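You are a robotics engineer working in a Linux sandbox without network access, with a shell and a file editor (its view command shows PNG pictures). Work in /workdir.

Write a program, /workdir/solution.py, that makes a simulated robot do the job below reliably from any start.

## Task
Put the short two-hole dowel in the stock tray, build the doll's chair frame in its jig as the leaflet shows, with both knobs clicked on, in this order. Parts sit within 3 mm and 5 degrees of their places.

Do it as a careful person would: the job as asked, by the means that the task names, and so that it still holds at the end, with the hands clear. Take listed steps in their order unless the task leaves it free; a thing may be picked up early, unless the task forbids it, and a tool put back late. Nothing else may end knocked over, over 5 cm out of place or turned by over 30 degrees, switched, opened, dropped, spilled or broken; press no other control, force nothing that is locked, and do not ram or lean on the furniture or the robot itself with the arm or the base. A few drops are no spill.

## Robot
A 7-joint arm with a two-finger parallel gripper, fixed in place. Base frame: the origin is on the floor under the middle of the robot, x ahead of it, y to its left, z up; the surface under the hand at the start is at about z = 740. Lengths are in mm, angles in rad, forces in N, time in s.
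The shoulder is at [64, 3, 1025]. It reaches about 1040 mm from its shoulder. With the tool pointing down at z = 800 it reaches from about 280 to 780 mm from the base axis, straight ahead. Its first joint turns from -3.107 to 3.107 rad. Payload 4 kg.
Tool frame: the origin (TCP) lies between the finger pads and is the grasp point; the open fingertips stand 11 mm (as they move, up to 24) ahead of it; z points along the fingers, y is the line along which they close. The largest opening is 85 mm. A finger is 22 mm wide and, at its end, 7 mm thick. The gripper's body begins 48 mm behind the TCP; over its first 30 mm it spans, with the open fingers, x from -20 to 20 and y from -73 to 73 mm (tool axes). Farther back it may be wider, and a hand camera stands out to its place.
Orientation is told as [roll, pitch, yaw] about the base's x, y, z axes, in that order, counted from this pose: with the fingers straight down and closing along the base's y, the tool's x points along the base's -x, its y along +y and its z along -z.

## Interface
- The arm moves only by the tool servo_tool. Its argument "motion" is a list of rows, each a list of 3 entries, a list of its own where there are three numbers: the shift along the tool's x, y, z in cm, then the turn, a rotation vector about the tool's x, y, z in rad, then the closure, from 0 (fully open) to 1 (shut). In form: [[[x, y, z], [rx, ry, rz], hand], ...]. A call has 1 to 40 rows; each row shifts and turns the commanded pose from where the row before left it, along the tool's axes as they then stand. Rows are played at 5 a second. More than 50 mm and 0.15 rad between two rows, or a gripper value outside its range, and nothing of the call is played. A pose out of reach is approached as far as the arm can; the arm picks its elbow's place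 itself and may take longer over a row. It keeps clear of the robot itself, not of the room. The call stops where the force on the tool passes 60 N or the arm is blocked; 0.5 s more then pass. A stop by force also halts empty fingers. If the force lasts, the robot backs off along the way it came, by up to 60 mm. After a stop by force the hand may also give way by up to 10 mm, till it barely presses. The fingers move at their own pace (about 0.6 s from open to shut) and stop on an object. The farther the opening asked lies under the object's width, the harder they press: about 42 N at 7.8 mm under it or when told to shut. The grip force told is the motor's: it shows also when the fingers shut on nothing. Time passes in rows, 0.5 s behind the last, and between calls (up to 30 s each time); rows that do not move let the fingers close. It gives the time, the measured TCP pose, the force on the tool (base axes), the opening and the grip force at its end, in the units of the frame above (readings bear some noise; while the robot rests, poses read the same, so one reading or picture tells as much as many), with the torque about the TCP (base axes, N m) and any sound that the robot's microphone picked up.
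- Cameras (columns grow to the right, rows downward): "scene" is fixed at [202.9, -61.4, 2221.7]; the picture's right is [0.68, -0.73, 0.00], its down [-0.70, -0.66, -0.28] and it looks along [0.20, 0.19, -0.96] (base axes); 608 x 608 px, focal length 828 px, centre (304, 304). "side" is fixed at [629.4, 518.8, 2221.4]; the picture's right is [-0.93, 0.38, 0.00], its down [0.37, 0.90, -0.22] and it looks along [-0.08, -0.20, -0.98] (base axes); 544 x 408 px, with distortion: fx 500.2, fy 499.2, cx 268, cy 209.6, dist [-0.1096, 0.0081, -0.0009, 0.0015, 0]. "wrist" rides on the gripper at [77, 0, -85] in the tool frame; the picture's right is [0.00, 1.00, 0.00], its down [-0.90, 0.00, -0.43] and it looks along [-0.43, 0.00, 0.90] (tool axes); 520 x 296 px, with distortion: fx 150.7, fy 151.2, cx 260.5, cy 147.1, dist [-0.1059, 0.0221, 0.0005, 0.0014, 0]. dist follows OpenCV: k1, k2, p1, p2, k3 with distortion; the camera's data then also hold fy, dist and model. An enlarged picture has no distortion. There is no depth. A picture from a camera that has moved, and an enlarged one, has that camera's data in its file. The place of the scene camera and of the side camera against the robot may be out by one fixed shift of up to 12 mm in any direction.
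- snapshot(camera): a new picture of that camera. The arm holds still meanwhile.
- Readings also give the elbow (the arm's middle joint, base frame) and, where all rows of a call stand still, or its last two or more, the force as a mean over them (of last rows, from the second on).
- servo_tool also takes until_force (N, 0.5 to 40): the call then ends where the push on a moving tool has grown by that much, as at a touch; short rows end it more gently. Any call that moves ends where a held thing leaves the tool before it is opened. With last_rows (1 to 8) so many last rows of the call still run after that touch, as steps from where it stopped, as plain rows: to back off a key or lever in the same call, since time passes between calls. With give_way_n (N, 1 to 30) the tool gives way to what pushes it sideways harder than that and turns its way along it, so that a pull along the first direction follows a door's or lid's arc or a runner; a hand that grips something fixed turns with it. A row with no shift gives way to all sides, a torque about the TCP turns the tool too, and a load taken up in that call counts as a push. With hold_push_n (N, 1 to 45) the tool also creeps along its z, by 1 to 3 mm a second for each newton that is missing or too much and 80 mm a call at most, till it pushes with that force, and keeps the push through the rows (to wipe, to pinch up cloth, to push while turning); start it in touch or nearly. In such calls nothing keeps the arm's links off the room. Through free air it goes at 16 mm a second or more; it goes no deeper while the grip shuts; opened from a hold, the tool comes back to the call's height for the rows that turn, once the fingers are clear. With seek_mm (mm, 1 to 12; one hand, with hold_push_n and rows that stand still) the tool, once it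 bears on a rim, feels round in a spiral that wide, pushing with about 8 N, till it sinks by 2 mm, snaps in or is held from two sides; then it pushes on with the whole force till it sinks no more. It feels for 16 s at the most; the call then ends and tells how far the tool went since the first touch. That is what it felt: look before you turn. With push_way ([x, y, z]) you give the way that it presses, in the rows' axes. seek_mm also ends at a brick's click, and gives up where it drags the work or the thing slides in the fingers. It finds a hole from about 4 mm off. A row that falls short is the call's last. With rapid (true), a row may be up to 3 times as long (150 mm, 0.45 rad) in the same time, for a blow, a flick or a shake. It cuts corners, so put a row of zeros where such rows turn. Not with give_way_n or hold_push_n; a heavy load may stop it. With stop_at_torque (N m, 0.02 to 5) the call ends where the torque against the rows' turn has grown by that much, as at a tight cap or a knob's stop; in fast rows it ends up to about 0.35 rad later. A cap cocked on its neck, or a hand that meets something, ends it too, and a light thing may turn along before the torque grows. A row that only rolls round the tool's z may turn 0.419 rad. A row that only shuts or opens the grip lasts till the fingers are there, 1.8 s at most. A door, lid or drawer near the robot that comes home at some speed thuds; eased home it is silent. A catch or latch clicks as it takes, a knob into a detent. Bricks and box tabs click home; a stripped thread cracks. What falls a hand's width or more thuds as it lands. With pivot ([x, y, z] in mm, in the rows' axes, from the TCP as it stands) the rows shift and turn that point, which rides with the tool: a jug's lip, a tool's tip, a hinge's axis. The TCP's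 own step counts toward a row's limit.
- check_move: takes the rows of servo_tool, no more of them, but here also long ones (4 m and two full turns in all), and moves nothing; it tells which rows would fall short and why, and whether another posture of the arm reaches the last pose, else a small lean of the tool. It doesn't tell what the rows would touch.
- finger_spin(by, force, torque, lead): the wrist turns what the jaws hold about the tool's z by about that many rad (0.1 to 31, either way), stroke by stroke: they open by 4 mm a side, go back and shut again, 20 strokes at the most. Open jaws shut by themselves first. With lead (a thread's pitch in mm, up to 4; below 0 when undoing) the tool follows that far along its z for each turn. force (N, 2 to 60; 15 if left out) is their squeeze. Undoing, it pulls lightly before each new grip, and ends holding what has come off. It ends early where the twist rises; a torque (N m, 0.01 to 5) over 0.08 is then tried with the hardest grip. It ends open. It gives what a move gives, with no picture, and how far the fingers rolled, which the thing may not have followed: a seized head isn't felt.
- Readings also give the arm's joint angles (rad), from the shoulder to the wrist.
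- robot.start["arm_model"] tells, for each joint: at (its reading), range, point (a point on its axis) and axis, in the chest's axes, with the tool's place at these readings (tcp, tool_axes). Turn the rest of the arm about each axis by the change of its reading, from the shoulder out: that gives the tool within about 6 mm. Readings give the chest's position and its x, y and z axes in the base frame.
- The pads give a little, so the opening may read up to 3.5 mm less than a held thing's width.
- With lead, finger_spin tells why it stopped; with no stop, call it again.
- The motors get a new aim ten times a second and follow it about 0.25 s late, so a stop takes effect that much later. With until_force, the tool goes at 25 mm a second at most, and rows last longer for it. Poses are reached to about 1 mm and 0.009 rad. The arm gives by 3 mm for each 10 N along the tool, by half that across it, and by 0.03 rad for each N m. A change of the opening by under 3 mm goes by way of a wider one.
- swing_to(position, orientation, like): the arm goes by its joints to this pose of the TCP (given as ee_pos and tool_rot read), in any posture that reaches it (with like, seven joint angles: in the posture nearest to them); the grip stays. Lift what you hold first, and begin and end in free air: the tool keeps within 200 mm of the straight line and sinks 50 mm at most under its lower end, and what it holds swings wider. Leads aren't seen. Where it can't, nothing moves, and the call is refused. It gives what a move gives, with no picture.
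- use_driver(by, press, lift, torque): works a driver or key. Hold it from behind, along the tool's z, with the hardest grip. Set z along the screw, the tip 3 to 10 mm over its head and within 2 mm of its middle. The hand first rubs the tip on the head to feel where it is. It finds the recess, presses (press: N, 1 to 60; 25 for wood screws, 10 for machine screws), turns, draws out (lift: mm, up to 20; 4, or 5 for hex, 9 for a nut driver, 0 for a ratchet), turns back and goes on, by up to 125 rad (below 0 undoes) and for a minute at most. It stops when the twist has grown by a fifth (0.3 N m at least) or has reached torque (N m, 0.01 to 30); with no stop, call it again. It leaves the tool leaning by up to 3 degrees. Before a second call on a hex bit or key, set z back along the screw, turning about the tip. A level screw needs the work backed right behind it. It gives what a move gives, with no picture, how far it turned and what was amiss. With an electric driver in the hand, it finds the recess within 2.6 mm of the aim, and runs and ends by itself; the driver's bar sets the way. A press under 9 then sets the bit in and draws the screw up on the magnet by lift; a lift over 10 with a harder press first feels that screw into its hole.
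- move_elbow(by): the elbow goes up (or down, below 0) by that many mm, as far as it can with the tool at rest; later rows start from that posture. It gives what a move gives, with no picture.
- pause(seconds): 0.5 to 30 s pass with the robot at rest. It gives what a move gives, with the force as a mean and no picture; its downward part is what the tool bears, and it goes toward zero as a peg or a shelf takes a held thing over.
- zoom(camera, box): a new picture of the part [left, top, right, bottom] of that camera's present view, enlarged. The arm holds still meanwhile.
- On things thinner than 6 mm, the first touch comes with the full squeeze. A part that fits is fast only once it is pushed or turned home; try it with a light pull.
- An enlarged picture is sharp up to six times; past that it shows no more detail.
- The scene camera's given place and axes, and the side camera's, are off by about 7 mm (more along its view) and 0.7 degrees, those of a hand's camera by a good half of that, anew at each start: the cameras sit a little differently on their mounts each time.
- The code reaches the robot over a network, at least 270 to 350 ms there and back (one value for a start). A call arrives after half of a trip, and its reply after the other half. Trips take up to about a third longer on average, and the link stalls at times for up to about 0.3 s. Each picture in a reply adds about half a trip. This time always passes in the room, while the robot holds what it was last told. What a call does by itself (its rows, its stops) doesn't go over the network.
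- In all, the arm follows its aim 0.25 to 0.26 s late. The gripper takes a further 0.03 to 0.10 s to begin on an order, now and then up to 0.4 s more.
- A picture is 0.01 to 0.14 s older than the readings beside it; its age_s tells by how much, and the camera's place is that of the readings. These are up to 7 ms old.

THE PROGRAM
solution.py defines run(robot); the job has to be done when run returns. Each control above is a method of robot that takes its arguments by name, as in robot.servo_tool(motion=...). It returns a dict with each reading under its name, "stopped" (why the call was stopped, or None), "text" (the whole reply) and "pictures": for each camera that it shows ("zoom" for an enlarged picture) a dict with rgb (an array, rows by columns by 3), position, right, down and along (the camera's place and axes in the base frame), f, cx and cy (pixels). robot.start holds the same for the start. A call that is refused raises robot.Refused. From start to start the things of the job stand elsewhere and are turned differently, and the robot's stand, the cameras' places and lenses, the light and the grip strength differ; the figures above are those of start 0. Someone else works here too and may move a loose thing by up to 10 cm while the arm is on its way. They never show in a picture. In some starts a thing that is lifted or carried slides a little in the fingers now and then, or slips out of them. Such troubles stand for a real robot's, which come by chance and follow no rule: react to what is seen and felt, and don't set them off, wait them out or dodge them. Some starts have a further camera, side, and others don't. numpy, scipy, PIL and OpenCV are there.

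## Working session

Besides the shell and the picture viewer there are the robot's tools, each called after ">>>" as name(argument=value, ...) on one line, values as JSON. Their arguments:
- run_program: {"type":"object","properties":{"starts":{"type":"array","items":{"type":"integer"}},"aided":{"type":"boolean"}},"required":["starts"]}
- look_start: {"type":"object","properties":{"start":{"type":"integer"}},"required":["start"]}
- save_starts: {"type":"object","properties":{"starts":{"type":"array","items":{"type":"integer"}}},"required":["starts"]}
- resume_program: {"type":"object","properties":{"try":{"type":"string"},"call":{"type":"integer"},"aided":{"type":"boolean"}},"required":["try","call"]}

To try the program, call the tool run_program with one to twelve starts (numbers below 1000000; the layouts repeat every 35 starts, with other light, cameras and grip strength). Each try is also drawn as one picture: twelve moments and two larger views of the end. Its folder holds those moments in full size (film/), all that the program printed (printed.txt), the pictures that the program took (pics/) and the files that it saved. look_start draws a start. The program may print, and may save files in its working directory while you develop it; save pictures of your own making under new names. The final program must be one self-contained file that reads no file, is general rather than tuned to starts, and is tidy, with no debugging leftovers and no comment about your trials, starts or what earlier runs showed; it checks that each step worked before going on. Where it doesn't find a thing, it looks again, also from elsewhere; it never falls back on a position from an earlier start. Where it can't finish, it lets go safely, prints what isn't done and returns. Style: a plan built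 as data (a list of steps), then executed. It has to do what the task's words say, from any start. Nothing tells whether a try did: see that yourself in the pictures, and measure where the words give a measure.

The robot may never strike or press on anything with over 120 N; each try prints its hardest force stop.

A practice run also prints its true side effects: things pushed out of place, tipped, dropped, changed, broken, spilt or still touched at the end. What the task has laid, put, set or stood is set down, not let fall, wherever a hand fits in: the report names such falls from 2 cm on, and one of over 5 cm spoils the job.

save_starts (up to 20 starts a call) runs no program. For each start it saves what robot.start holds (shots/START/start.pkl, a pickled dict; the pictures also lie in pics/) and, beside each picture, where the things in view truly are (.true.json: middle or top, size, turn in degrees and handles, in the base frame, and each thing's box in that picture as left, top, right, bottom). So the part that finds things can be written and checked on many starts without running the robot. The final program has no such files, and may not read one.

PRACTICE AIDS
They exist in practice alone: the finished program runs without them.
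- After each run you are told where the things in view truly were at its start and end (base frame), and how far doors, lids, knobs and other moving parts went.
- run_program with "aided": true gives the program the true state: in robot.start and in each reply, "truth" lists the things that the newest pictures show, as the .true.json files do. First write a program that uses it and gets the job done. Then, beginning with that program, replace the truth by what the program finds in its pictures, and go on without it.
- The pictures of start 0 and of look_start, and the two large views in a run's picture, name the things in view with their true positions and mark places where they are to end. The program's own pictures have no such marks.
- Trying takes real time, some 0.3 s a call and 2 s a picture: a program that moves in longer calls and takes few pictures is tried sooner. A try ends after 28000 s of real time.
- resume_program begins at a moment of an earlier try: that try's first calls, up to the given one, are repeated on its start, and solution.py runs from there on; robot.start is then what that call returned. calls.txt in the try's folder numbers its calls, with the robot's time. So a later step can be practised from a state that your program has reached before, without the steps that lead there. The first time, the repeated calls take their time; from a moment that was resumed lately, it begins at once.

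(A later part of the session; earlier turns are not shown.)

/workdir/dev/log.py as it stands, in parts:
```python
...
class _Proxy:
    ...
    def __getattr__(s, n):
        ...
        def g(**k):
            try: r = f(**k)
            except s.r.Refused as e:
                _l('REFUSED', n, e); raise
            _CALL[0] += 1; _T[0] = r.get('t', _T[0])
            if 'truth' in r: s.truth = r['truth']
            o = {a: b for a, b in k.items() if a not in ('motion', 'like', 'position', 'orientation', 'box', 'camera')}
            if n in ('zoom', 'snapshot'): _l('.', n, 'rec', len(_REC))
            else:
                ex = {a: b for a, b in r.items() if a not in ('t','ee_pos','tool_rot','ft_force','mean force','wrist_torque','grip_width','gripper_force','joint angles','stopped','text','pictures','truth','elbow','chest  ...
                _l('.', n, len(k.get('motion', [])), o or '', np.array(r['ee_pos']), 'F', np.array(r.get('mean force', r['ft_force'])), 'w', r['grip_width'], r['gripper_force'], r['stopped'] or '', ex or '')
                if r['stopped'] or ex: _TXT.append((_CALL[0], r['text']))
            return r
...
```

View /workdir/runs/011_start1/film.png

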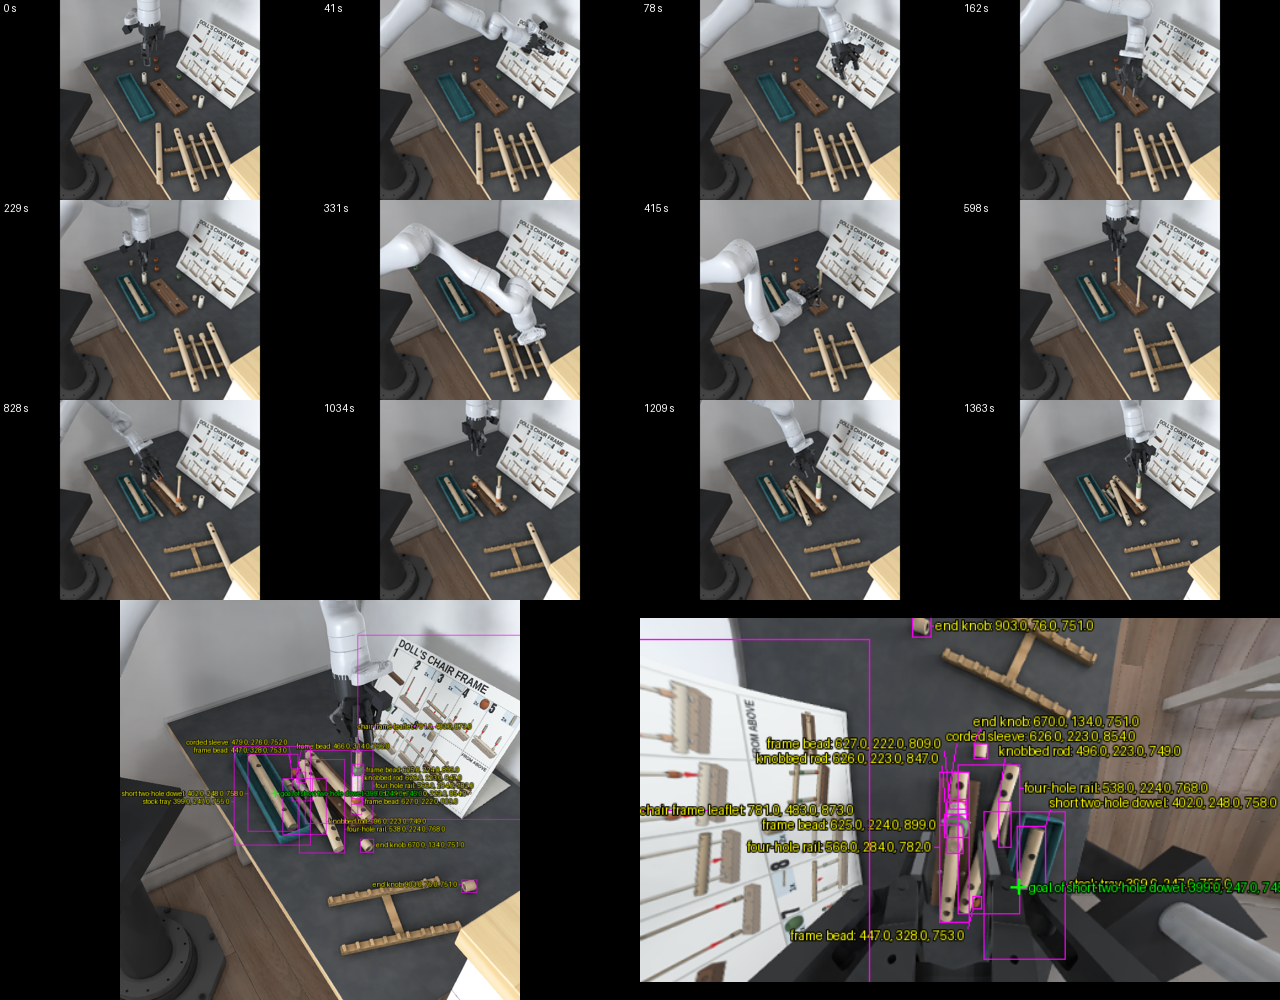

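```bash
cd /workdir/runs/011_start1; ls . film; wc log.txt; sed -n 45,190p log.txt | cut -c1-200
```

```text
.:
calls.txt
film
film.png
log.txt
pics
printed.txt
rec.pkl
solution.py
texts.txt

film:
00_0s.png
01_41s.png
02_78s.png
03_162s.png
04_229s.png
05_331s.png
06_415s.png
07_598s.png
08_828s.png
09_1034s.png
10_1209s.png
11_1363s.png
  1249  19720 112810 log.txt
  65.6 #28     . zoom rec 7
  65.6 #28     > travel  [235]
  70.1 #29       . swing_to 0  [ 597.7  337.4 1033.7] F [-0.3 -0.2  0. ] w 85.1 0.0  
  70.1 #29     < travel  
  71.5 #30     . servo_tool 3  [ 598.   336.8 1033.3] F [-0.2  0.1  0.1] w 85.1 0.1  {"joints allow a turn about the tool's z of": [3.142, -3.142]}
  71.5 #31     . zoom rec 8
  71.5 #31     > travel  [119]
  76.6 #32       . swing_to 0  [750.  247.  975.4] F [-0.2  0.2 -0.4] w 85.1 0.0  
  76.6 #32     < travel  
  78.0 #33     . servo_tool 3  [749.9 247.3 975. ] F [0.  0.1 0. ] w 85.1 0.1  {"joints allow a turn about the tool's z of": [2.094, -4.363]}
  78.0 #34     . zoom rec 9
  78.0 #34     > travel  [255]
  82.5 #35       . swing_to 0  [ 680.5  -21.8 1034.2] F [-0.2  0.2  0.8] w 85.1 0.0  
  82.5 #35     < travel  
  84.0 #36     . servo_tool 3  [ 680.7  -21.5 1033.7] F [-0.1  0.1 -0.1] w 85.1 0.2  {"joints allow a turn about the tool's z of": [2.967, -3.491]}
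  84.0 #37     . zoom rec 10
  84.0 #37     > take_stock  [11] 
  84.0 #37     < take_stock  cpu 50
  84.0 #37   < survey  cpu 58
  84.0 #37   > carry_out  put the two-hole dowel in the stock tray
  84.0 #37     > fetch  put the two-hole dowel in the stock tray
  84.0 #37       > search_for  [rail or dowel]
  84.0 #37       > search_for  [tray]
  84.0 #37       > picks  <dowel [596.  -39.6 752. ]> [72] 80.0 True
  84.0 #37       < picks [564] 
  84.0 #37       > pick_up  [564]
 116.1 #38         . servo_tool 2  [ 680.7  -21.5 1033.8] F [ 0.1  0.  -0. ] w 31.6 0.1  {"joints allow a turn about the tool's z of": [2.967, -3.491]}
 116.1 #38         > travel  [564]
 120.0 #39           . swing_to 0  [595.5 -39.4 846.1] F [-0.3  0.   0.6] w 31.6 0.1  
 120.0 #39         < travel Hold(lean 90 roll 0 p[ 0.  0. 14.] tilt 1 yroll 0 cost 3.9 q[-0.1  0.7  0.   1.5 -0.   1.  -1.2]) 
 121.5 #40         . servo_tool 3  [595.7 -39.5 846.1] F [-0.3 -0.2  0.1] w 31.6 0.0  {"joints allow a turn about the tool's z of": [2.618, -5.061]}
 121.5 #40         > gone_from_view 
 121.5 #41           . zoom rec 11
 121.5 #41         < gone_from_view [] 
 121.5 #41         > measure  <dowel [596.  -39.6 752. ]>
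 121.5 #42           . zoom rec 12
 121.5 #42         < measure Fit([596.9 -39.5 752. ] ax[-25.8  96.6   1.1] sup 0.67 n224) 
 124.3 #43         . servo_tool 4  [597.4 -39.3 810.9] F [ 0.3  0.2 -0.6] w 31.6 0.0  {"joints allow a turn about the tool's z of": [2.618, -5.061]}
 125.8 #44         . servo_tool 3  [596.3 -39.6 811.3] F [-0.  -0.2 -0.2] w 31.6 0.1  {"joints allow a turn about the tool's z of": [2.618, -5.061]}
 127.2 #45         . servo_tool 3  [597.  -39.9 810.2] F [-0.1  0.2  0. ] w 31.6 0.0  {"joints allow a turn about the tool's z of": [2.618, -5.061]}
 130.1 #46         . servo_tool 9 {'until_force': 5} [596.7 -39.7 775. ] F [-0.7  0.5  0.8] w 31.6 0.0 stopped in row 9: the force on the tool changed by as much as was asked; the commanded pose now l
 132.0 #47         . servo_tool 5  [596.6 -40.4 845.9] F [-0.3  0.1  0.7] w 31.6 0.0  {"joints allow a turn about the tool's z of": [2.618, -5.061]}
 132.0 #47         > find_again  [<dowel [596.9 -39.5 752. ]>]
 132.0 #47           > search_for  [rail or dowel] [596.9 -39.5 752. ]
 132.0 #47             > travel  [419]
 134.2 #48               . swing_to 0  [ 575.9    2.6 1006.3] F [-0.1 -0.1 -0.6] w 31.6 0.0  
 134.2 #48             < travel  
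 135.7 #49             . servo_tool 3  [ 576.     2.3 1005.9] F [-0.1 -0.2 -0.1] w 31.6 0.1  {"joints allow a turn about the tool's z of": [2.793, -4.887]}
 135.7 #50             . zoom rec 13
 135.7 #50             > travel  [419]
 146.6 #51               . swing_to 0  [ 551.2 -200.4  948.9] F [-0.5 -0.3  0.4] w 31.6 0.0  
 146.6 #51             < travel  
 148.1 #52             . servo_tool 3  [ 551.2 -200.3  948.9] F [ 0.1  0.  -0.1] w 31.6 0.1  {"joints allow a turn about the tool's z of": [5.585, -1.92]}
 148.1 #53             . zoom rec 14
 148.1 #53             > travel  [419]
 162.0 #54               . swing_to 0  [599.9 128.  948.8] F [-0.6  0.3  0. ] w 31.6 0.0  
 162.0 #54             < travel  
 163.5 #55             . servo_tool 3  [599.8 128.  948.9] F [ 0.3  0.1 -0.2] w 31.6 0.0  {"joints allow a turn about the tool's z of": [1.745, -5.585]}
 163.5 #56             . zoom rec 15
 163.5 #56             > take_stock  [, , ] 
 163.5 #56       ! pick_up the hand met something on its way to the dowel
 163.5 #56     ! fetch the hand met something on its way to the dowel
 163.5 #56     > recover 
 163.5 #56     > fetch  put the two-hole dowel in the stock tray
 163.5 #56       > search_for  [rail or dowel]
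 163.5 #56       > search_for  [tray]
 163.5 #56       > picks  <dowel [595.8 -38.3 753.2]> [72] 80.0 True
 163.5 #56       < picks [420] cpu 4
 163.5 #56       > pick_up  [420]
 170.9 #57         . servo_tool 2  [599.8 128.  948.9] F [ 0.1 -0.2  0. ] w 31.6 0.1  {"joints allow a turn about the tool's z of": [1.745, -5.585]}
 170.9 #57         > travel  [420]
 174.4 #58           . swing_to 0  [586.7  -5.8 847.3] F [-0.3  0.  -0.3] w 31.6 0.0  
 174.4 #58         < travel Hold(lean 90 roll 0 p[34.  0. 14.] tilt 0 yroll 0 cost 4.8 q[-0.   0.7  0.   1.5 -0.   0.9 -1.3]) 
 175.9 #59         . servo_tool 3  [586.7  -5.6 847.3] F [-0.1 -0.1 -0.1] w 31.6 0.0  {"joints allow a turn about the tool's z of": [2.443, -5.061]}
 175.9 #59         > gone_from_view 
 175.9 #60           . zoom rec 16
 175.9 #60         < gone_from_view [] 
 175.9 #60         > measure  <dowel [595.8 -38.3 753.2]>
 175.9 #61           . zoom rec 17
 175.9 #61         < measure Fit([595.4 -38.1 753.3] ax[-26.3  96.5  -0.1] sup 0.87 n222) 
 178.7 #62         . servo_tool 4  [587.2  -4.8 812.5] F [-0.  -0.2 -0.6] w 31.6 0.1  {"joints allow a turn about the tool's z of": [2.618, -5.236]}
 180.1 #63         . servo_tool 3  [586.3  -5.8 812.4] F [-0.1 -0.2 -0. ] w 31.6 0.1  {"joints allow a turn about the tool's z of": [2.618, -5.236]}
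 181.6 #64         . servo_tool 3  [586.3  -4.9 812.2] F [-0.3  0.1 -0.2] w 31.6 0.0  {"joints allow a turn about the tool's z of": [2.443, -5.236]}
 184.2 #65         . servo_tool 9 {'until_force': 5} [585.9  -5.5 770.3] F [ 0.6 -0.3  0.1] w 31.6 0.0  {"joints allow a turn about the tool's z of": [2.618, -5.236]}
 185.7 #66         . servo_tool 3  [586.2  -5.5 770.7] F [-0.   0.5 -0.1] w 31.6 0.0  {"joints allow a turn about the tool's z of": [2.618, -5.236]}
 187.1 #67         . servo_tool 3  [587.3  -5.  766.3] F [-0.1  0.5  0. ] w 31.6 0.0  {"joints allow a turn about the tool's z of": [2.618, -5.236]}
 188.6 #68         . servo_tool 3  [585.7  -5.6 767.7] F [-0.4 -0.2  0.1] w 31.6 0.1  {"joints allow a turn about the tool's z of": [2.618, -5.236]}
 190.0 #69         . servo_tool 3  [587.   -4.5 767.1] F [ 0.1 -0.1  0.2] w 31.6 0.0  {"joints allow a turn about the tool's z of": [2.618, -5.236]}
 191.5 #70         . servo_tool 2  [586.9  -4.5 766.9] F [-0.2 -0.1  0.1] w 25.3 22.1  {"joints allow a turn about the tool's z of": [2.618, -5.236]}
 194.1 #71         . servo_tool 9  [587.   -5.6 847.6] F [-0.1  0.  -0.7] w 25.3 21.7  {"joints allow a turn about the tool's z of": [2.443, -5.061]}
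 194.1 #71     < fetch  cpu 4
 194.1 #71     > fit_in  put the two-hole dowel in the stock tray
 194.1 #71       > search_for  [tray]
 194.1 #71       > carry_to  [72] 80.0
 194.1 #71         > travel  [4]
 203.9 #72           . swing_to 0  [436.9 231.6 903. ] F [-0.6  0.5 -0.9] w 25.3 22.0  
 205.3 #73           . swing_to 0  [421.8 222.  851.1] F [-0.3  0.2 -0.6] w 25.3 21.7  
 205.3 #73         < travel Hold(lean -90 roll -2 p[34.6  0.  13.7] tilt 2 yroll -2 cost 3.2 q[0.5 0.5 0.  1.8 0.  0.8 1.7]) 
 206.8 #74         . servo_tool 3  [421.7 222.  851.1] F [-0.2 -0.2 -0.4] w 25.3 21.6  {"joints allow a turn about the tool's z of": [5.76, -2.443]}
 206.8 #74       < carry_to Pose([399.4 247.9 757.5] ax[ 63.6 -77.2   0. ]) 
 206.8 #74       > check_tray 
 206.8 #74         > search_for  [tray]
 206.8 #74         > measure  <tray [399.4 247.9 740. ]>
 206.8 #75           . zoom rec 18
 206.8 #75         < measure Fit([400.1 248.4 740. ] ax[ -0.   0. 100.] sup 0.60 n102) 
 206.8 #75       > enter  put the two-hole dowel in the stock tray
 206.8 #75         > search_for  [tray]
 209.0 #76         . servo_tool 4  [422.5 222.  812.4] F [ 0.5  0.1 -1.1] w 25.3 21.4  {"joints allow a turn about the tool's z of": [5.76, -2.443]}
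 209.0 #76         > measure_load 
 209.0 #77           . zoom rec 19
 209.0 #77           > fit_held  dowel Pose([400.  248.3 798.8] ax[ 63.4 -77.3   0. ])
 209.0 #77           < fit_held Fit([399.2 249.9 801. ] ax[ 63.1 -77.6  -1.2] sup 0.89 n76) 
 209.0 #77         > search_for  [tray]
 211.0 #78         . servo_tool 3  [423.9 220.9 798.8] F [-0.   0.4 -0.9] w 25.3 22.1  {"joints allow a turn about the tool's z of": [5.76, -2.443]}
 212.5 #79         . servo_tool 3  [423.  220.9 800.4] F [ 0.1  0.  -0.5] w 25.3 21.2  {"joints allow a turn about the tool's z of": [5.76, -2.443]}
 213.9 #80         . servo_tool 3  [423.2 219.7 798.9] F [ 0.  -0.1 -0.6] w 25.3 21.9  {"joints allow a turn about the tool's z of": [5.76, -2.443]}
 217.0 #81         . servo_tool 11 {'until_force': 3} [423.2 221.  786.5] F [-1.   0.3 -0.5] w 25.3 21.4  {"joints allow a turn about the tool's z of": [5.76, -2.443]}
 217.0 #81       < enter True 
 217.0 #81       > sink  put the two-hole dowel in the stock tray
 217.0 #81         > search_for  [tray]
 218.4 #82         . servo_tool 3 {'until_force': 8} [423.4 220.6 773. ] F [-0.9 -0.1 -0.2] w 25.3 22.2  {"joints allow a turn about the tool's z of": [5.76, -2.443]}
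 220.1 #83         . servo_tool 10 {'until_force': 3} [423.8 220.8 771.9] F [-0.3 -0.2 -0.4] w 25.3 22.1 stopped in row 4: the force on the tool changed by as much as was asked; the commanded pose now
 220.1 #83       < sink True 
 220.1 #83       > search_for  [tray]
 220.1 #83       > let_go  80.0
 221.6 #84         . servo_tool 2  [423.7 220.8 771.9] F [ 0.2 -0.2  0.1] w 32.7 0.0  {"joints allow a turn about the tool's z of": [5.76, -2.443]}
 223.8 #85         . servo_tool 7  [423.6 221.1 851.4] F [-0.1 -0.1  0.7] w 32.7 0.1  {"joints allow a turn about the tool's z of": [5.76, -2.443]}
 223.8 #85     > inspect  put the two-hole dowel in the stock tray
 223.8 #85       > search_for  [tray]
 223.8 #85       > travel  [586]
 227.6 #86         . swing_to 0  [448.  273.1 941.9] F [ 0.5  0.  -1. ] w 32.7 0.1  
 227.6 #86       < travel  
 229.1 #87       . servo_tool 3  [447.8 273.1 941.8] F [0.  0.1 0.2] w 32.7 0.0  {"joints allow a turn about the tool's z of": [6.283, -0.873]}
 229.1 #87       > measure  <dowel [400.1 248.4 757.5]> 3
 229.1 #88         . zoom rec 20
 229.1 #88       < measure Fit([401.5 248.8 757.6] ax[-63.4  77.3  -0. ] sup 0.69 n286) 
 229.1 #88       > see_tips  put the two-hole dowel in the stock tray Pose([401.5 248.8 757.6] ax[-63.4  77.3  -0. ])
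 229.1 #88     < inspect Fit([401.5 248.8 757.6] ax[-63.4  77.3  -0. ] sup 0.69 n286) 
 229.1 #88   < carry_out  cpu 10
 229.1 #88   > carry_out  stand the first rod in the jig
 229.1 #88     > fetch  stand the first rod in the jig
 229.1 #88       > picks  <rod [755.5 -29.2 758.3]> [36] 146.0 True
 229.1 #88       < picks [36] 
 229.1 #88       > picks  <rod [801.3  -7.4 757.7]> [36] 146.0 True
 229.1 #88       < picks [48] 
 229.1 #88       > pick_up  [84]
```

```bash
cd /workdir; sed -i "s/'elbow','chest position','chest axes')}/'elbow','chest position','chest axes') and not a.startswith('joints allow')}/" dev/log.py
cat > dev/lg.sh <<'EOF'
# usage: lg.sh run from to (call numbers)
awk -v a=$2 -v b=$3 '{n=substr($2,2)+0; if(n>=a&&n<=b)print}' /workdir/runs/$1/log.txt | sed -e 's/ *{"joints allow.*//' -e 's/: the force on the tool changed.*/ TOUCH/' -e 's/servo_tool/sv/' -e "s/'until_force'/uf/" | grep -v '< travel *$' | grep -v 'search_for  \[tray\]$' | tr -s ' ' | cut -c1-${4:-190}
EOF
grep -A12 '^#46 ' runs/011_start1/texts.txt | head -16; sed -n 40,47p runs/011_start1/calls.txt | cut -c1-250; sh dev/lg.sh 011_start1 88 215 | grep -v 'swing_to\|travel \[\|sv 3 \[.*w 1[0-9]\.. 0\.'
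```

```text
#46 t: 130.1
ee_pos: [596.7, -39.7, 775.0]
tool_rot: [-0.002, -0.011, 1.827]
ft_force: [-0.7, 0.5, 0.8]
wrist_torque: [-0.02, 0.02, -0.01]
grip_width: 31.6
gripper_force: 0.0
joint angles: [-0.063, 0.843, 0.033, 1.503, -0.049, 0.799, -1.194]
elbow: [371.6, -24.3, 1305.6]
joints allow a turn about the tool's z of: [2.618, -5.061]
chest position: [-0.1, 0.0, 1024.7]
chest axes: [[1.0, 0.0, 0.0], [0.0, 1.0, 0.0], [0.0, 0.0, 1.0]]
stopped in row 9: the force on the tool changed by as much as was asked; the commanded pose now lies on the row's line, as far along as the tool got
40 121.5 s servo_tool
41 121.8 s zoom
42 122.5 s zoom
43 124.3 s servo_tool
44 125.8 s servo_tool
45 127.2 s servo_tool
46 130.1 s servo_tool
47 132.0 s servo_tool
 229.1 #88 . zoom rec 20
 229.1 #88 < measure Fit([401.5 248.8 757.6] ax[-63.4 77.3 -0. ] sup 0.69 n286) 
 229.1 #88 > see_tips put the two-hole dowel in the stock tray Pose([401.5 248.8 757.6] ax[-63.4 77.3 -0. ])
 229.1 #88 < inspect Fit([401.5 248.8 757.6] ax[-63.4 77.3 -0. ] sup 0.69 n286) 
 229.1 #88 < carry_out cpu 10
 229.1 #88 > carry_out stand the first rod in the jig
 229.1 #88 > fetch stand the first rod in the jig
 229.1 #88 > picks <rod [755.5 -29.2 758.3]> [36] 146.0 True
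 229.1 #88 < picks [36] 
 229.1 #88 > picks <rod [801.3 -7.4 757.7]> [36] 146.0 True
 229.1 #88 < picks [48] 
 229.1 #88 > pick_up [84]
 236.5 #89 . sv 2 [447.8 273.2 941.8] F [-0. -0.2 -0.2] w 19.2 0.1
 247.3 #90 < travel Hold(lean 85 roll 0 p[10. 0. 16.6] tilt 21 yroll -20 cost 3.2 q[-0.1 1. 0. 0.9 -0.3 1. -0.9]) 
 248.8 #91 > gone_from_view 
 248.8 #92 . zoom rec 21
 248.8 #92 < gone_from_view [] 
 248.8 #92 > measure <rod [801.3 -7.4 757.7]>
 248.8 #93 . zoom rec 22
 248.8 #93 < measure Fit([800.9 -6.8 757.7] ax[ 43.8 -89.9 -0.7] sup 0.58 n142) 
 248.8 #93 > find_again [<rod [801.3 -7.4 757.7]>]
 248.8 #93 > search_for [rod] [801.3 -7.4 757.7]
 254.1 #96 . zoom rec 23
 264.0 #99 . zoom rec 24
 277.4 #103 . zoom rec 25
 277.4 #103 > take_stock [, , ] 
 277.4 #103 ! pick_up the rod was not where it had been
 277.4 #103 ! fetch the rod was not where it had been
 277.4 #103 > recover 
 277.4 #103 > fetch stand the first rod in the jig
 277.4 #103 > picks <rod [755.5 -29.2 758.3]> [36] 146.0 True
 277.4 #103 < picks [36] 
 277.4 #103 > picks <rod [802.2 -7.2 757.6]> [36] 146.0 True
 277.4 #103 < picks [48] 
 277.4 #103 > pick_up [84]
 285.3 #104 . sv 2 [719.8 138.4 954.2] F [ 0.4 -0. -0.3] w 19.2 0.1
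 288.8 #105 < travel Hold(lean 85 roll 0 p[10. 0. 16.6] tilt 21 yroll -20 cost 3.2 q[-0.1 1. 0. 0.9 -0.3 1. -0.9]) 
 290.3 #106 > gone_from_view 
 290.3 #107 . zoom rec 26
 290.3 #107 < gone_from_view [] 
 290.3 #107 > measure <rod [802.2 -7.2 757.6]>
 290.3 #108 . zoom rec 27
 290.3 #108 < measure Fit([801.1 -6.9 757.6] ax[ 43.9 -89.9 -0.7] sup 0.61 n142) 
 290.3 #108 > find_again [<rod [802.2 -7.2 757.6]>]
 290.3 #108 > search_for [rod] [802.2 -7.2 757.6]
 295.4 #111 . zoom rec 28
 304.9 #114 . zoom rec 29
 318.1 #118 . zoom rec 30
 318.1 #118 > take_stock [, , ] 
 318.1 #118 ! pick_up the rod was not where it had been
 318.1 #118 ! fetch the rod was not where it had been
 318.1 #118 > recover 
 318.1 #118 > fetch stand the first rod in the jig
 318.1 #118 > picks <rod [755.5 -29.2 758.3]> [36] 146.0 True
 318.1 #118 < picks [36] 
 318.1 #118 > picks <rod [802.3 -7.5 758.8]> [36] 146.0 True
 318.1 #118 < picks [58] cpu 3
 318.1 #118 > pick_up [94]
 327.4 #119 . sv 2 [721. 139.1 953.9] F [-0.2 0.1 0.1] w 19.2 0.0
 330.9 #120 < travel Hold(lean 85 roll 0 p[10. 0. 16.6] tilt 21 yroll -20 cost 3.1 q[-0.1 1. 0. 0.9 -0.3 1. -0.9]) 
 332.4 #121 > gone_from_view 
 332.4 #122 . zoom rec 31
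 332.4 #122 < gone_from_view [] 
 332.4 #122 > measure <rod [802.3 -7.5 758.8]>
 332.4 #123 . zoom rec 32
 332.4 #123 < measure Fit([800.9 -6.6 758.9] ax[ 43.9 -89.8 -0.9] sup 0.61 n141) 
 332.4 #123 > find_again [<rod [802.3 -7.5 758.8]>]
 332.4 #123 > search_for [rod] [802.3 -7.5 758.8]
 337.6 #126 . zoom rec 33
 347.1 #129 . zoom rec 34
 360.1 #133 . zoom rec 35
 360.1 #133 > take_stock [, , ] 
 360.1 #133 ! pick_up the rod was not where it had been
 360.1 #133 ! fetch the rod was not where it had been
 360.1 #133 > recover 
 360.1 #133 > fetch stand the first rod in the jig
 360.1 #133 > picks <rod [755.5 -29.2 758.3]> [36] 146.0 True
 360.1 #133 < picks [36] 
 360.1 #133 > picks <rod [801.4 -7.9 760.8]> [36] 146.0 True
 360.1 #133 < picks [78] cpu 4
 360.1 #133 > pick_up [114]
 370.1 #134 . sv 2 [721.4 138.2 955.6] F [ 0.3 0. -0.1] w 19.2 0.0
 373.6 #135 < travel Hold(lean 85 roll 0 p[10. 0. 13.1] tilt 21 yroll -20 cost 2.9 q[-0.1 1. 0. 0.9 -0.3 1. -0.9]) 
 375.0 #136 > gone_from_view 
 375.0 #137 . zoom rec 36
 375.0 #137 < gone_from_view [] 
 375.0 #137 > measure <rod [801.4 -7.9 760.8]>
 375.0 #138 . zoom rec 37
 375.0 #138 < measure Fit([800.6 -6.5 760.8] ax[ 43.7 -90. 0.6] sup 0.89 n139) 
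 377.8 #139 . sv 4 [792.3 -1. 818.8] F [ 0.2 0.1 -0.3] w 19.2 0.0
 383.3 #142 . sv 9 {uf: 5} [791.9 -0.8 775.4] F [-0.3 0.8 -0.2] w 19.2 0.1
 390.5 #147 . sv 2 [792.2 -0.2 774.8] F [-0.1 -0. 0.1] w 11.9 20.4
 393.4 #148 . sv 10 [793. -2.4 853.6] F [-0.1 -0.1 0.3] w 11.9 20.4
 393.4 #148 < fetch cpu 6
 393.4 #148 > fit_in stand the first rod in the jig
 393.4 #148 > carry_to [36] 146.0
 410.7 #152 < travel Hold(lean 85 roll -22 p[10.5 0. 14. ] tilt 85 yroll -0 cost 0.4 q[-0.2 0.8 0. 1.9 1.3 -1.4 -0.3]) 
 412.2 #153 . sv 3 [620.8 207.2 983.9] F [ 0.2 -0.2 -0.2] w 11.9 20.9
 412.2 #153 < carry_to Pose([627.7 220.7 847. ] ax[ -0. 0. 100.]) 
 412.2 #153 > enter stand the first rod in the jig
 414.2 #154 . sv 6 [620.7 208. 874.4] F [-0.2 -0.3 -0.6] w 11.9 20.7
 414.2 #154 > measure_load 
 414.2 #155 . zoom rec 38
 414.2 #155 > fit_held rod Pose([627.6 221.2 883.6] ax[ 0.2 -0.1 100. ])
 414.2 #155 < fit_held Fit([628.5 222.4 883.7] ax[ 0.2 -0.4 100. ] sup 0.85 n128) 
 416.2 #156 . sv 3 [620.2 206.2 862.5] F [-0.1 -0.3 -0.2] w 11.9 20.8
 417.7 #157 . sv 3 [620.2 206.1 863.1] F [ 0.2 -0. -0.1] w 11.9 21.2
 419.1 #158 . sv 3 [620.3 206.1 863. ] F [-0.3 -0. -0.1] w 11.9 20.8
 421.7 #159 . sv 12 {uf: 3} [619.7 206.1 856.3] F [0.3 0.2 0.4] w 11.9 20.9 stopped in row 9 TOUCH
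 421.7 #159 < enter False 
 421.7 #159 > enter stand the first rod in the jig
 423.2 #160 . sv 3 [620.2 207. 874.3] F [ 0. -0.1 0. ] w 11.9 20.4
 423.2 #160 > measure_load 
 423.2 #161 . zoom rec 39
 423.2 #161 > fit_held rod Pose([628. 221.4 883.6] ax[ 0.2 -0.2 100. ])
 423.2 #161 < fit_held Fit([628.3 221.7 881.5] ax[ -0.1 -0.3 100. ] sup 0.90 n134) 
 425.2 #162 . sv 3 [619. 205.9 864.3] F [-0. -0.2 0. ] w 11.9 20.6
 426.6 #163 . sv 3 [620. 206. 865.3] F [0.1 0. 0.1] w 11.9 21.2
 428.1 #164 . sv 3 [620. 206. 865.2] F [-0.2 0. -0.1] w 11.9 20.3
 431.4 #165 . sv 12 {uf: 3} [619.9 206.3 851.5] F [ 1.7 0.9 -1.5] w 11.9 21.0
 431.4 #165 < enter True 
 431.4 #165 > sink stand the first rod in the jig
 432.6 #166 . sv 2 {uf: 8} [619.9 205.9 843.5] F [1.4 0.7 0.5] w 11.9 20.3
 435.1 #167 . sv 10 {uf: 3} [619.3 205.7 838.6] F [ 0.1 -0.8 1.2] w 11.9 20.9 stopped in row 8 TOUCH
 435.1 #167 < sink True 
 435.1 #167 > let_go 146.0
 436.5 #168 . sv 2 [619.3 205.7 838.7] F [-0.1 0.2 0.3] w 19.0 0.0
 439.4 #169 . sv 10 [619. 205.2 984.3] F [0. 0. 0.2] w 19.0 0.1
 439.4 #169 > inspect stand the first rod in the jig
 452.5 #173 > measure <rod [627.7 220.7 847. ]> 3
 452.5 #174 . zoom rec 40
 452.5 #174 < measure Fit([627. 220.6 847.1] ax[ 0. 0. 100.] sup 0.83 n192) 
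 452.5 #174 > see_tips stand the first rod in the jig Pose([627. 220.6 847.1] ax[ 0. 0. 100.])
 452.5 #175 . zoom rec 41
 452.5 #175 < inspect Fit([627. 220.6 847.1] ax[ 0. 0. 100.] sup 0.83 n192) 
 452.5 #175 < carry_out cpu 33
 452.5 #175 > carry_out stand the second rod in the jig
 452.5 #175 > fetch stand the second rod in the jig
 452.5 #175 > picks <rod [755.5 -29.2 758.3]> [36] 146.0 True
 452.5 #175 < picks [36] 
 452.5 #175 > pick_up [36]
 456.8 #176 . sv 2 [ 520.8 242.5 1062.7] F [-0.1 0.1 -0.2] w 19.0 0.1
 461.4 #177 < travel Hold(lean 85 roll 0 p[-10. 0. 20.4] tilt 11 yroll -10 cost 4.4 q[-0.1 1. 0. 0.8 -0.2 1.2 -0.9]) 
 462.9 #178 > gone_from_view 
 462.9 #179 . zoom rec 42
 462.9 #179 < gone_from_view [] 
 462.9 #179 > measure <rod [755.5 -29.2 758.3]>
 462.9 #180 . zoom rec 43
 462.9 #180 < measure Fit([755.8 -28.9 758.3] ax[ 43.4 -90.1 -0.5] sup 0.99 n145) 
 465.6 #181 . sv 4 [758.5 -40.3 822. ] F [ 0.1 0.1 -0.2] w 19.0 0.0
 471.2 #184 . sv 9 {uf: 5} [757.4 -40.6 780.2] F [-0.5 -0.6 -0.1] w 19.0 0.1
 478.4 #189 . sv 2 [758. -40.8 777.8] F [-0. -0.1 -0.3] w 12.6 21.8
 481.1 #190 . sv 9 [757. -41.8 857.2] F [ 0.1 -0.1 0.1] w 12.6 22.5
 481.1 #190 > fit_in stand the second rod in the jig
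 481.1 #190 > carry_to [36] 146.0
 497.9 #194 < travel Hold(lean 85 roll -14 p[-9.8 0. 20.7] tilt 85 yroll -0 cost 0.4 q[ 0. 0.8 0. 2. 1.5 -1.4 -0.4]) 
 499.4 #195 . sv 3 [ 501.3 325.5 1004.7] F [-0.1 -0.1 -0.2] w 12.6 21.7
 499.4 #195 < carry_to Pose([503.2 345.1 847. ] ax[ -0. 0. 100.]) 
 499.4 #195 > enter stand the second rod in the jig
 501.4 #196 . sv 6 [500.8 325.5 894.6] F [ 0.6 0. -0.8] w 12.6 21.6
 501.4 #196 > measure_load 
 501.4 #197 . zoom rec 44
 501.4 #197 > fit_held rod Pose([502.8 345.2 883. ] ax[ -0. -0. 100.])
 501.4 #197 < fit_held Fit([502.6 342.4 883.4] ax[ 0.3 -2.9 100. ] sup 0.61 n114) 
 503.5 #198 . sv 3 [501.7 329.1 883.7] F [ 0.1 0.2 -0.5] w 12.6 22.0
 504.9 #199 . sv 3 [501.8 328.2 883.9] F [0.2 0.1 0. ] w 12.6 21.6
 506.5 #200 . sv 3 [501. 327.7 883.5] F [ 0.1 -0.2 -0.2] w 12.6 21.9
 509.1 #201 . sv 11 {uf: 3} [501.4 328.7 877.6] F [-1. -0.1 0.3] w 12.6 22.2 stopped in row 8 TOUCH
 509.1 #201 < enter False 
 509.1 #201 > enter stand the second rod in the jig
 510.5 #202 . sv 3 [501.1 328.6 894.3] F [-0.1 0.1 0.1] w 12.6 22.7
 510.5 #202 > measure_load 
 510.5 #203 . zoom rec 45
 510.5 #203 > fit_held rod Pose([503. 345.2 882.7] ax[ -0.2 -0.5 100. ])
 510.5 #203 < fit_held Fit([503. 344.7 883. ] ax[ -0.4 -1.1 100. ] sup 0.62 n110) 
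 512.5 #204 . sv 3 [501.2 329.9 883.2] F [-0.1 -0.1 -0.2] w 12.6 22.5
 514.0 #205 . sv 3 [501.6 328.6 883.5] F [0.1 0. 0. ] w 12.6 21.7
 515.4 #206 . sv 3 [501.6 328.7 883.5] F [ 0.1 -0.1 -0.2] w 12.6 22.2
 517.9 #207 . sv 11 {uf: 3} [502.2 329.6 878.7] F [-0.3 0.7 0.2] w 12.6 21.6 stopped in row 8 TOUCH
 517.9 #207 < enter False 
 517.9 #207 > enter stand the second rod in the jig
 519.3 #208 . sv 3 [501.2 329.1 894.4] F [ 0.1 -0.1 0.2] w 12.6 22.3
 519.3 #208 > measure_load 
 519.3 #209 . zoom rec 46
 519.3 #209 > fit_held rod Pose([503. 345.1 882.9] ax[ 0.3 0.1 100. ])
 519.3 #209 < fit_held Fit([503. 344.8 883.2] ax[ 0.4 0.2 100. ] sup 0.70 n111) 
 521.3 #210 . sv 3 [501. 329.1 883. ] F [ 0.1 -0.2 -0.5] w 12.6 22.4
 522.8 #211 . sv 3 [502. 329.5 883.3] F [ 0.1 0.1 -0.4] w 12.6 22.0
 524.2 #212 . sv 3 [501.4 329.4 883.3] F [-0.1 0.1 -0.2] w 12.6 21.9
 526.6 #213 . sv 11 {uf: 3} [501.5 328.9 877.8] F [ 0.4 0.8 -0.2] w 12.6 21.6 stopped in row 7 TOUCH
 526.6 #213 < enter False 
 526.6 #213 > enter stand the second rod in the jig
 528.0 #214 . sv 3 [501.4 329.1 894.7] F [-0.3 0.1 0.1] w 12.6 22.4
 528.0 #214 > measure_load 
 528.0 #215 . zoom rec 47
 528.0 #215 > fit_held rod Pose([503.2 344.8 883.5] ax[ 0.3 0.4 100. ])
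 528.0 #215 < fit_held Fit([503.2 344.8 883.9] ax[ 0.3 0.6 100. ] sup 0.62 n110) 
```

```bash
cd /workdir; sh dev/lg.sh 011_start1 216 330 | grep -v 'swing_to\|travel \[\|sv 3 \[.*w [123][0-9]\.. 0\.\|zoom\|> fit_held\|> measure\|> gone\|> picks' | cut -c7-
```

```text
 #216 . sv 3 [501.1 329.6 882.1] F [ 0.1 0.2 -0.1] w 12.6 22.1
 #217 . sv 3 [501.2 329.6 883.2] F [ 0. -0.2 -0.6] w 12.6 22.2
 #218 . sv 3 [501.2 329.6 883.3] F [ 0.2 0.1 -0.3] w 12.6 21.9
 #219 . sv 12 {uf: 3} [501. 329.7 878. ] F [-0.5 -0.2 -0.5] w 12.6 22.4 stopped in row 7 TOUCH
 #219 < enter False 
 #219 ! fit_in the rod does not go in
 #219 > recover 
 #219 > fit_in stand the second rod in the jig
 #219 > carry_to [36] 146.0
 #221 < travel Hold(lean 83 roll -15 p[-8.8 0.2 17. ] tilt 83 yroll 0 cost 0.3 q[ 0.1 0.8 0. 2. 1.5 -1.4 -0.4]) 
 #222 . sv 3 [ 501.6 329.7 1004.2] F [-0.1 -0. -0. ] w 12.6 22.2
 #222 < carry_to Pose([503.2 345.1 847. ] ax[ 0. 0. 100.]) 
 #222 > enter stand the second rod in the jig
 #223 . sv 6 [502.3 328.3 893.1] F [ 0. 0.1 -0.7] w 12.6 22.0
 #224 < fit_held Fit([503.9 343.9 882.3] ax[ 0. 0.2 100. ] sup 0.46 n112) 
 #225 . sv 3 [501.4 329.7 883.2] F [-0.3 0.3 -0.2] w 12.6 22.1
 #226 . sv 3 [502.2 330.1 882.7] F [-0.1 0.3 0.1] w 12.6 22.2
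 #227 . sv 3 [501.2 329.7 882.6] F [ 0.1 0.2 -0.1] w 12.6 22.3
 #228 . sv 11 {uf: 3} [501. 328.8 869.4] F [ 0.7 -0.2 0.7] w 12.6 21.9
 #228 < enter True 
 #228 > sink stand the second rod in the jig
 #229 . sv 2 {uf: 8} [501.5 329.6 862.4] F [-0.6 -1.9 1. ] w 12.6 21.9
 #230 . sv 11 {uf: 3} [501.5 329.5 859.3] F [ 0.1 -0.2 1.4] w 12.6 22.1 stopped in row 6 TOUCH
 #230 < sink True 
 #230 > let_go 146.0
 #231 . sv 2 [501.5 329.5 859.3] F [ 0.1 0.1 -0.1] w 19.0 0.1
 #232 . sv 10 [ 501.1 329.1 1005.6] F [0. 0.1 0.2] w 19.0 0.1
 #232 > inspect stand the second rod in the jig
 #237 < measure Fit([503.4 344.6 847.1] ax[ 0. -0. 100.] sup 0.85 n191) 
 #237 > see_tips stand the second rod in the jig Pose([503.4 344.6 847.1] ax[ 0. -0. 100.])
 #239 < inspect Fit([503.4 344.6 847.1] ax[ 0. -0. 100.] sup 0.85 n191) 
 #239 < carry_out cpu 4
 #239 > carry_out thread the lower rail on by its inner holes
 #239 > fetch thread the lower rail on by its inner holes
 #239 > search_for [rail or dowel]
 #239 < picks [208] cpu 13
 #239 < picks [192] cpu 11
 #239 > pick_up [400]
 #240 . sv 2 [ 521.2 242.5 1062.7] F [ 0.2 -0. -0.1] w 32.0 0.1
 #241 < travel Hold(lean 98 roll 16 p[ 0. 0. 19.5] tilt 16 yroll 13 cost 3.9 q[-0.2 0.9 0. 1.1 -0.3 1.1 2.4]) 
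 #243 < gone_from_view [] 
 #244 < measure Fit([708.9 -48.6 763.8] ax[-43.9 89.8 0.4] sup 0.81 n226) 
 #245 . sv 4 [705.9 -52.6 827.3] F [ 0.3 0.1 -0.1] w 32.0 0.0
 #248 . sv 9 {uf: 5} [706. -52.9 785.8] F [0.4 0.6 0.3] w 32.0 0.0
 #253 . sv 2 [706. -53.4 782.4] F [ 0.1 0.1 -0. ] w 25.2 20.7
 #254 . sv 9 [705.8 -52.6 862.8] F [ 0.3 -0.2 -0.3] w 25.2 21.1
 #254 < fetch cpu 24
 #254 > fit_in thread the lower rail on by its inner holes
 #254 > carry_to [4] 201.0
 #256 < travel Hold(lean 98 roll -19 p[ 0.4 0. 19.4] tilt 21 yroll 19 cost 1.5 q[ 0.4 0.5 0. 1.4 -0.3 1. 2.2]) 
 #257 . sv 3 [ 563.2 276.7 1003.9] F [-0.1 0.1 -0.8] w 25.2 20.7
 #257 < carry_to Pose([565.5 282.9 784.5] ax[-70.7 70.7 0. ]) 
 #257 > enter thread the lower rail on by its inner holes
 #258 . sv 3 [563.7 275.4 994.1] F [ 0.3 -0.1 -0.8] w 25.2 21.4
 #259 < fit_held Fit([566.5 280.1 979.9] ax[-70.2 71.2 0.6] sup 0.82 n153) 
 #260 . sv 3 [562.6 279.5 979.4] F [ 0.1 -0.1 -0.9] w 25.2 20.7
 #261 . sv 3 [562.8 278.5 980.7] F [-0.1 0. -0.7] w 25.2 20.7
 #262 . sv 3 [563.7 278.3 979.7] F [ 0.5 0.3 -0.7] w 25.2 21.2
 #263 . sv 11 {uf: 3} [563.2 279.4 967.3] F [0.2 0.3 0. ] w 25.2 20.7
 #263 < enter True 
 #263 > sink thread the lower rail on by its inner holes
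 #264 . sv 33 {uf: 8} [564.4 278.4 938.5] F [ 0.5 -0.2 0.3] w 25.2 20.1 stopped in row 9 TOUCH
 #264 < sink False 
 #264 > enter thread the lower rail on by its inner holes
 #265 . sv 4 [561.9 278.2 991.8] F [-0.1 0.1 0.1] w 25.2 20.9
 #266 < fit_held Fit([564.1 282. 978.9] ax[-71.5 69.9 3.2] sup 0.83 n145) 
 #267 . sv 3 [564.1 279.7 986.4] F [ 0.6 -1.3 10.9] w 25.2 20.6
 #267 ! enter a move fell short
 #267 ! fit_in a move fell short
 #267 > recover 
 #267 > fit_in thread the lower rail on by its inner holes
 #267 > carry_to [4] 201.0
 #268 < travel Hold(lean 96 roll -18 p[-0.7 0.4 13.6] tilt 19 yroll 18 cost 2.5 q[ 0.4 0.5 0. 1.4 -0.3 1. 2.1]) 
 #269 . sv 3 [563. 279.3 998.2] F [ 0.1 -0.1 -0.6] w 25.2 20.2
 #269 < carry_to Pose([565.5 282.9 784.5] ax[-70.7 70.7 0. ]) 
 #269 > enter thread the lower rail on by its inner holes
 #270 . sv 3 [562.6 279.1 989.4] F [-0. -0.4 -0.5] w 25.2 20.6
 #271 < fit_held Fit([565. 283. 977.] ax[-71.7 69.3 7.8] sup 0.85 n140) 
 #272 . sv 3 [562.1 279.7 978.7] F [ 0.3 -0.1 -0.1] w 25.2 20.1
 #273 . sv 3 [561.9 279.5 977.7] F [ 0. -0.1 0.4] w 25.2 20.3
 #274 . sv 11 {uf: 3} [561.7 279.7 974.2] F [-0.5 0.3 0. ] w 25.2 20.4 stopped in row 6 TOUCH
 #274 < enter False 
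 #274 > enter thread the lower rail on by its inner holes
 #275 . sv 3 [562.5 279.6 988.8] F [-0.1 -0.3 -0.4] w 25.2 20.2
 #276 < fit_held Fit([566.1 283.2 975.9] ax[-70. 71.4 -2.1] sup 0.87 n139) 
 #277 . sv 3 [562.2 278.2 978.6] F [ 0.2 -0. -0.8] w 25.2 20.9
 #278 . sv 3 [562.1 279.2 978.3] F [-0.2 0.2 -0.6] w 25.2 20.3
 #279 . sv 3 [562. 279.4 978.2] F [-0.3 -0.2 -0.6] w 25.2 20.7
 #280 . sv 11 {uf: 3} [562.4 278.4 965.7] F [ 0.5 -0.3 -0.4] w 25.2 20.0
 #280 < enter True 
 #280 > sink thread the lower rail on by its inner holes
 #281 . sv 33 {uf: 8} [562.3 279.7 963.1] F [-0.6 -0.5 -1.2] w 25.2 20.3 stopped in row 4 TOUCH
 #281 < sink False 
 #281 > enter thread the lower rail on by its inner holes
 #282 . sv 3 [562. 278.9 989.1] F [ 0.1 -0. -0.3] w 25.2 20.4
 #283 < fit_held Fit([565.3 282.9 976.3] ax[-69.1 72.2 -4. ] sup 0.88 n139) 
 #284 . sv 3 [562.2 278. 978.1] F [ 0.1 0.2 -0.8] w 25.2 20.0
 #285 . sv 3 [563.2 278.3 978.8] F [-0. -0.2 -0.5] w 25.2 20.4
 #286 . sv 3 [562.3 278. 977.8] F [ 0.1 -0.2 -0.8] w 25.2 20.7
 #287 . sv 11 {uf: 3} [562. 278.4 964.8] F [ 0.9 -0.6 -0.7] w 25.2 20.3
 #287 < enter True 
 #287 > sink thread the lower rail on by its inner holes
 #288 . sv 33 {uf: 8} [561.6 278.3 801.4] F [ 0. 0.6 -0.3] w 25.2 20.4
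 #289 . sv 11 {uf: 3} [561.8 278.3 798. ] F [ 0.8 -0.6 0.2] w 25.2 20.3 stopped in row 8 TOUCH
 #289 < sink True 
 #289 > let_go 201.0
 #290 . sv 2 [561.8 278.2 798. ] F [0.1 0. 0.2] w 32.4 0.1
 #291 . sv 13 [ 561.6 277.8 1000.3] F [0. 0. 0.4] w 32.4 0.1
 #291 > inspect thread the lower rail on by its inner holes
 #294 < measure Fit([566.8 283.5 784.6] ax[-70.1 71.4 0. ] sup 0.75 n209) 
 #294 > see_tips thread the lower rail on by its inner holes Pose([566.8 283.5 784.6] ax[-70.1 71.4 0. ])
 #296 < inspect Fit([566.8 283.5 784.6] ax[-70.1 71.4 0. ] sup 0.75 n209) 
 #296 < carry_out cpu 25
 #296 > carry_out thread the first orange bead on
 #296 > fetch thread the first orange bead on
 #296 < picks [62] 
 #296 < picks [52] 
 #296 > pick_up [114]
 #297 . sv 2 [ 520.6 242.2 1062.7] F [-0.1 -0.1 -0.1] w 32.4 0.1
 #299 < travel Hold(lean 53 roll 0 p[-4.5 0. 17.5] tilt 53 yroll -0 cost 2.4 q[ 1.3 0.8 0. 1.8 -1.5 -0.8 0.7]) 
 #301 < gone_from_view [] 
 #302 < measure Fit([455.3 489.8 752.5] ax[ 0. -0. 100.] sup 1.00 n186) 
 #303 . sv 4 [444.2 487.6 811.9] F [ 0.3 0.3 -0.2] w 32.4 0.0
 #306 . sv 9 {uf: 5} [443.7 487.9 769.6] F [-0.3 -0.5 -0.1] w 32.4 0.1
 #311 . sv 2 [444.9 487.2 767. ] F [-0.1 -0.4 0.3] w 25.6 22.3
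 #312 . sv 10 [443.4 488.5 846.2] F [ 0. -0.2 0.3] w 25.6 22.3
 #312 < fetch cpu 4
 #312 > fit_in thread the first orange bead on
 #312 > carry_to [72] 176.0
 #314 < travel Hold(lean 53 roll 10 p[-5.1 0. 17.3] tilt 53 yroll 0 cost 0.8 q[ 0.8 0.5 0. 1.8 -1.9 -0.9 1.1]) 
 #315 . sv 3 [617.8 224.3 998.2] F [-0.1 -0. -0. ] w 25.6 22.7
 #315 < carry_to Pose([627.7 220.7 808. ] ax[ -0. 0. 100.]) 
 #315 > enter thread the first orange bead on
 #316 . sv 3 [613.1 228.3 990.4] F [-0.1 0.4 -0. ] w 25.6 22.2
 #317 < fit_held Fit([623.4 224.4 974.4] ax[ -3. 0.7 100. ] sup 0.78 n183) 
 #318 . sv 3 [613.1 229. 980.5] F [ 0.4 -0.3 -0.3] w 25.6 22.4
 #319 . sv 3 [614.2 228.1 979.5] F [ 0.3 -0.3 -0.1] w 25.6 22.7
 #320 . sv 3 [613.8 229.1 980.4] F [-0.2 -0.1 -0.1] w 25.6 21.9
 #321 . sv 11 {uf: 3} [613.3 227.7 967.4] F [-0.4 0. 0.7] w 25.6 21.5
 #321 < enter True 
 #321 > sink thread the first orange bead on
 #322 . sv 28 {uf: 8} [616.9 226.7 827.3] F [-0.6 0.6 0.2] w 25.6 22.1
 #323 . sv 10 {uf: 3} [617.7 225.5 824.8] F [-0.1 -0.1 1.4] w 25.6 21.4 stopped in row 8 TOUCH
 #323 < sink True 
 #323 > let_go 176.0
 #324 . sv 2 [616.9 225.7 824.3] F [0. 0. 0.4] w 33.6 0.0
 #325 . sv 12 [ 617.3 224.9 1000.2] F [-0.2 -0.1 0.4] w 33.6 0.0
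 #325 > inspect thread the first orange bead on
 #329 < measure Fit([627. 221.4 808. ] ax[ -0. 0. 100.] sup 0.70 n47) 
 #329 > see_tips thread the first orange bead on Pose([627. 221.4 808. ] ax[ -0. 0. 100.])
```

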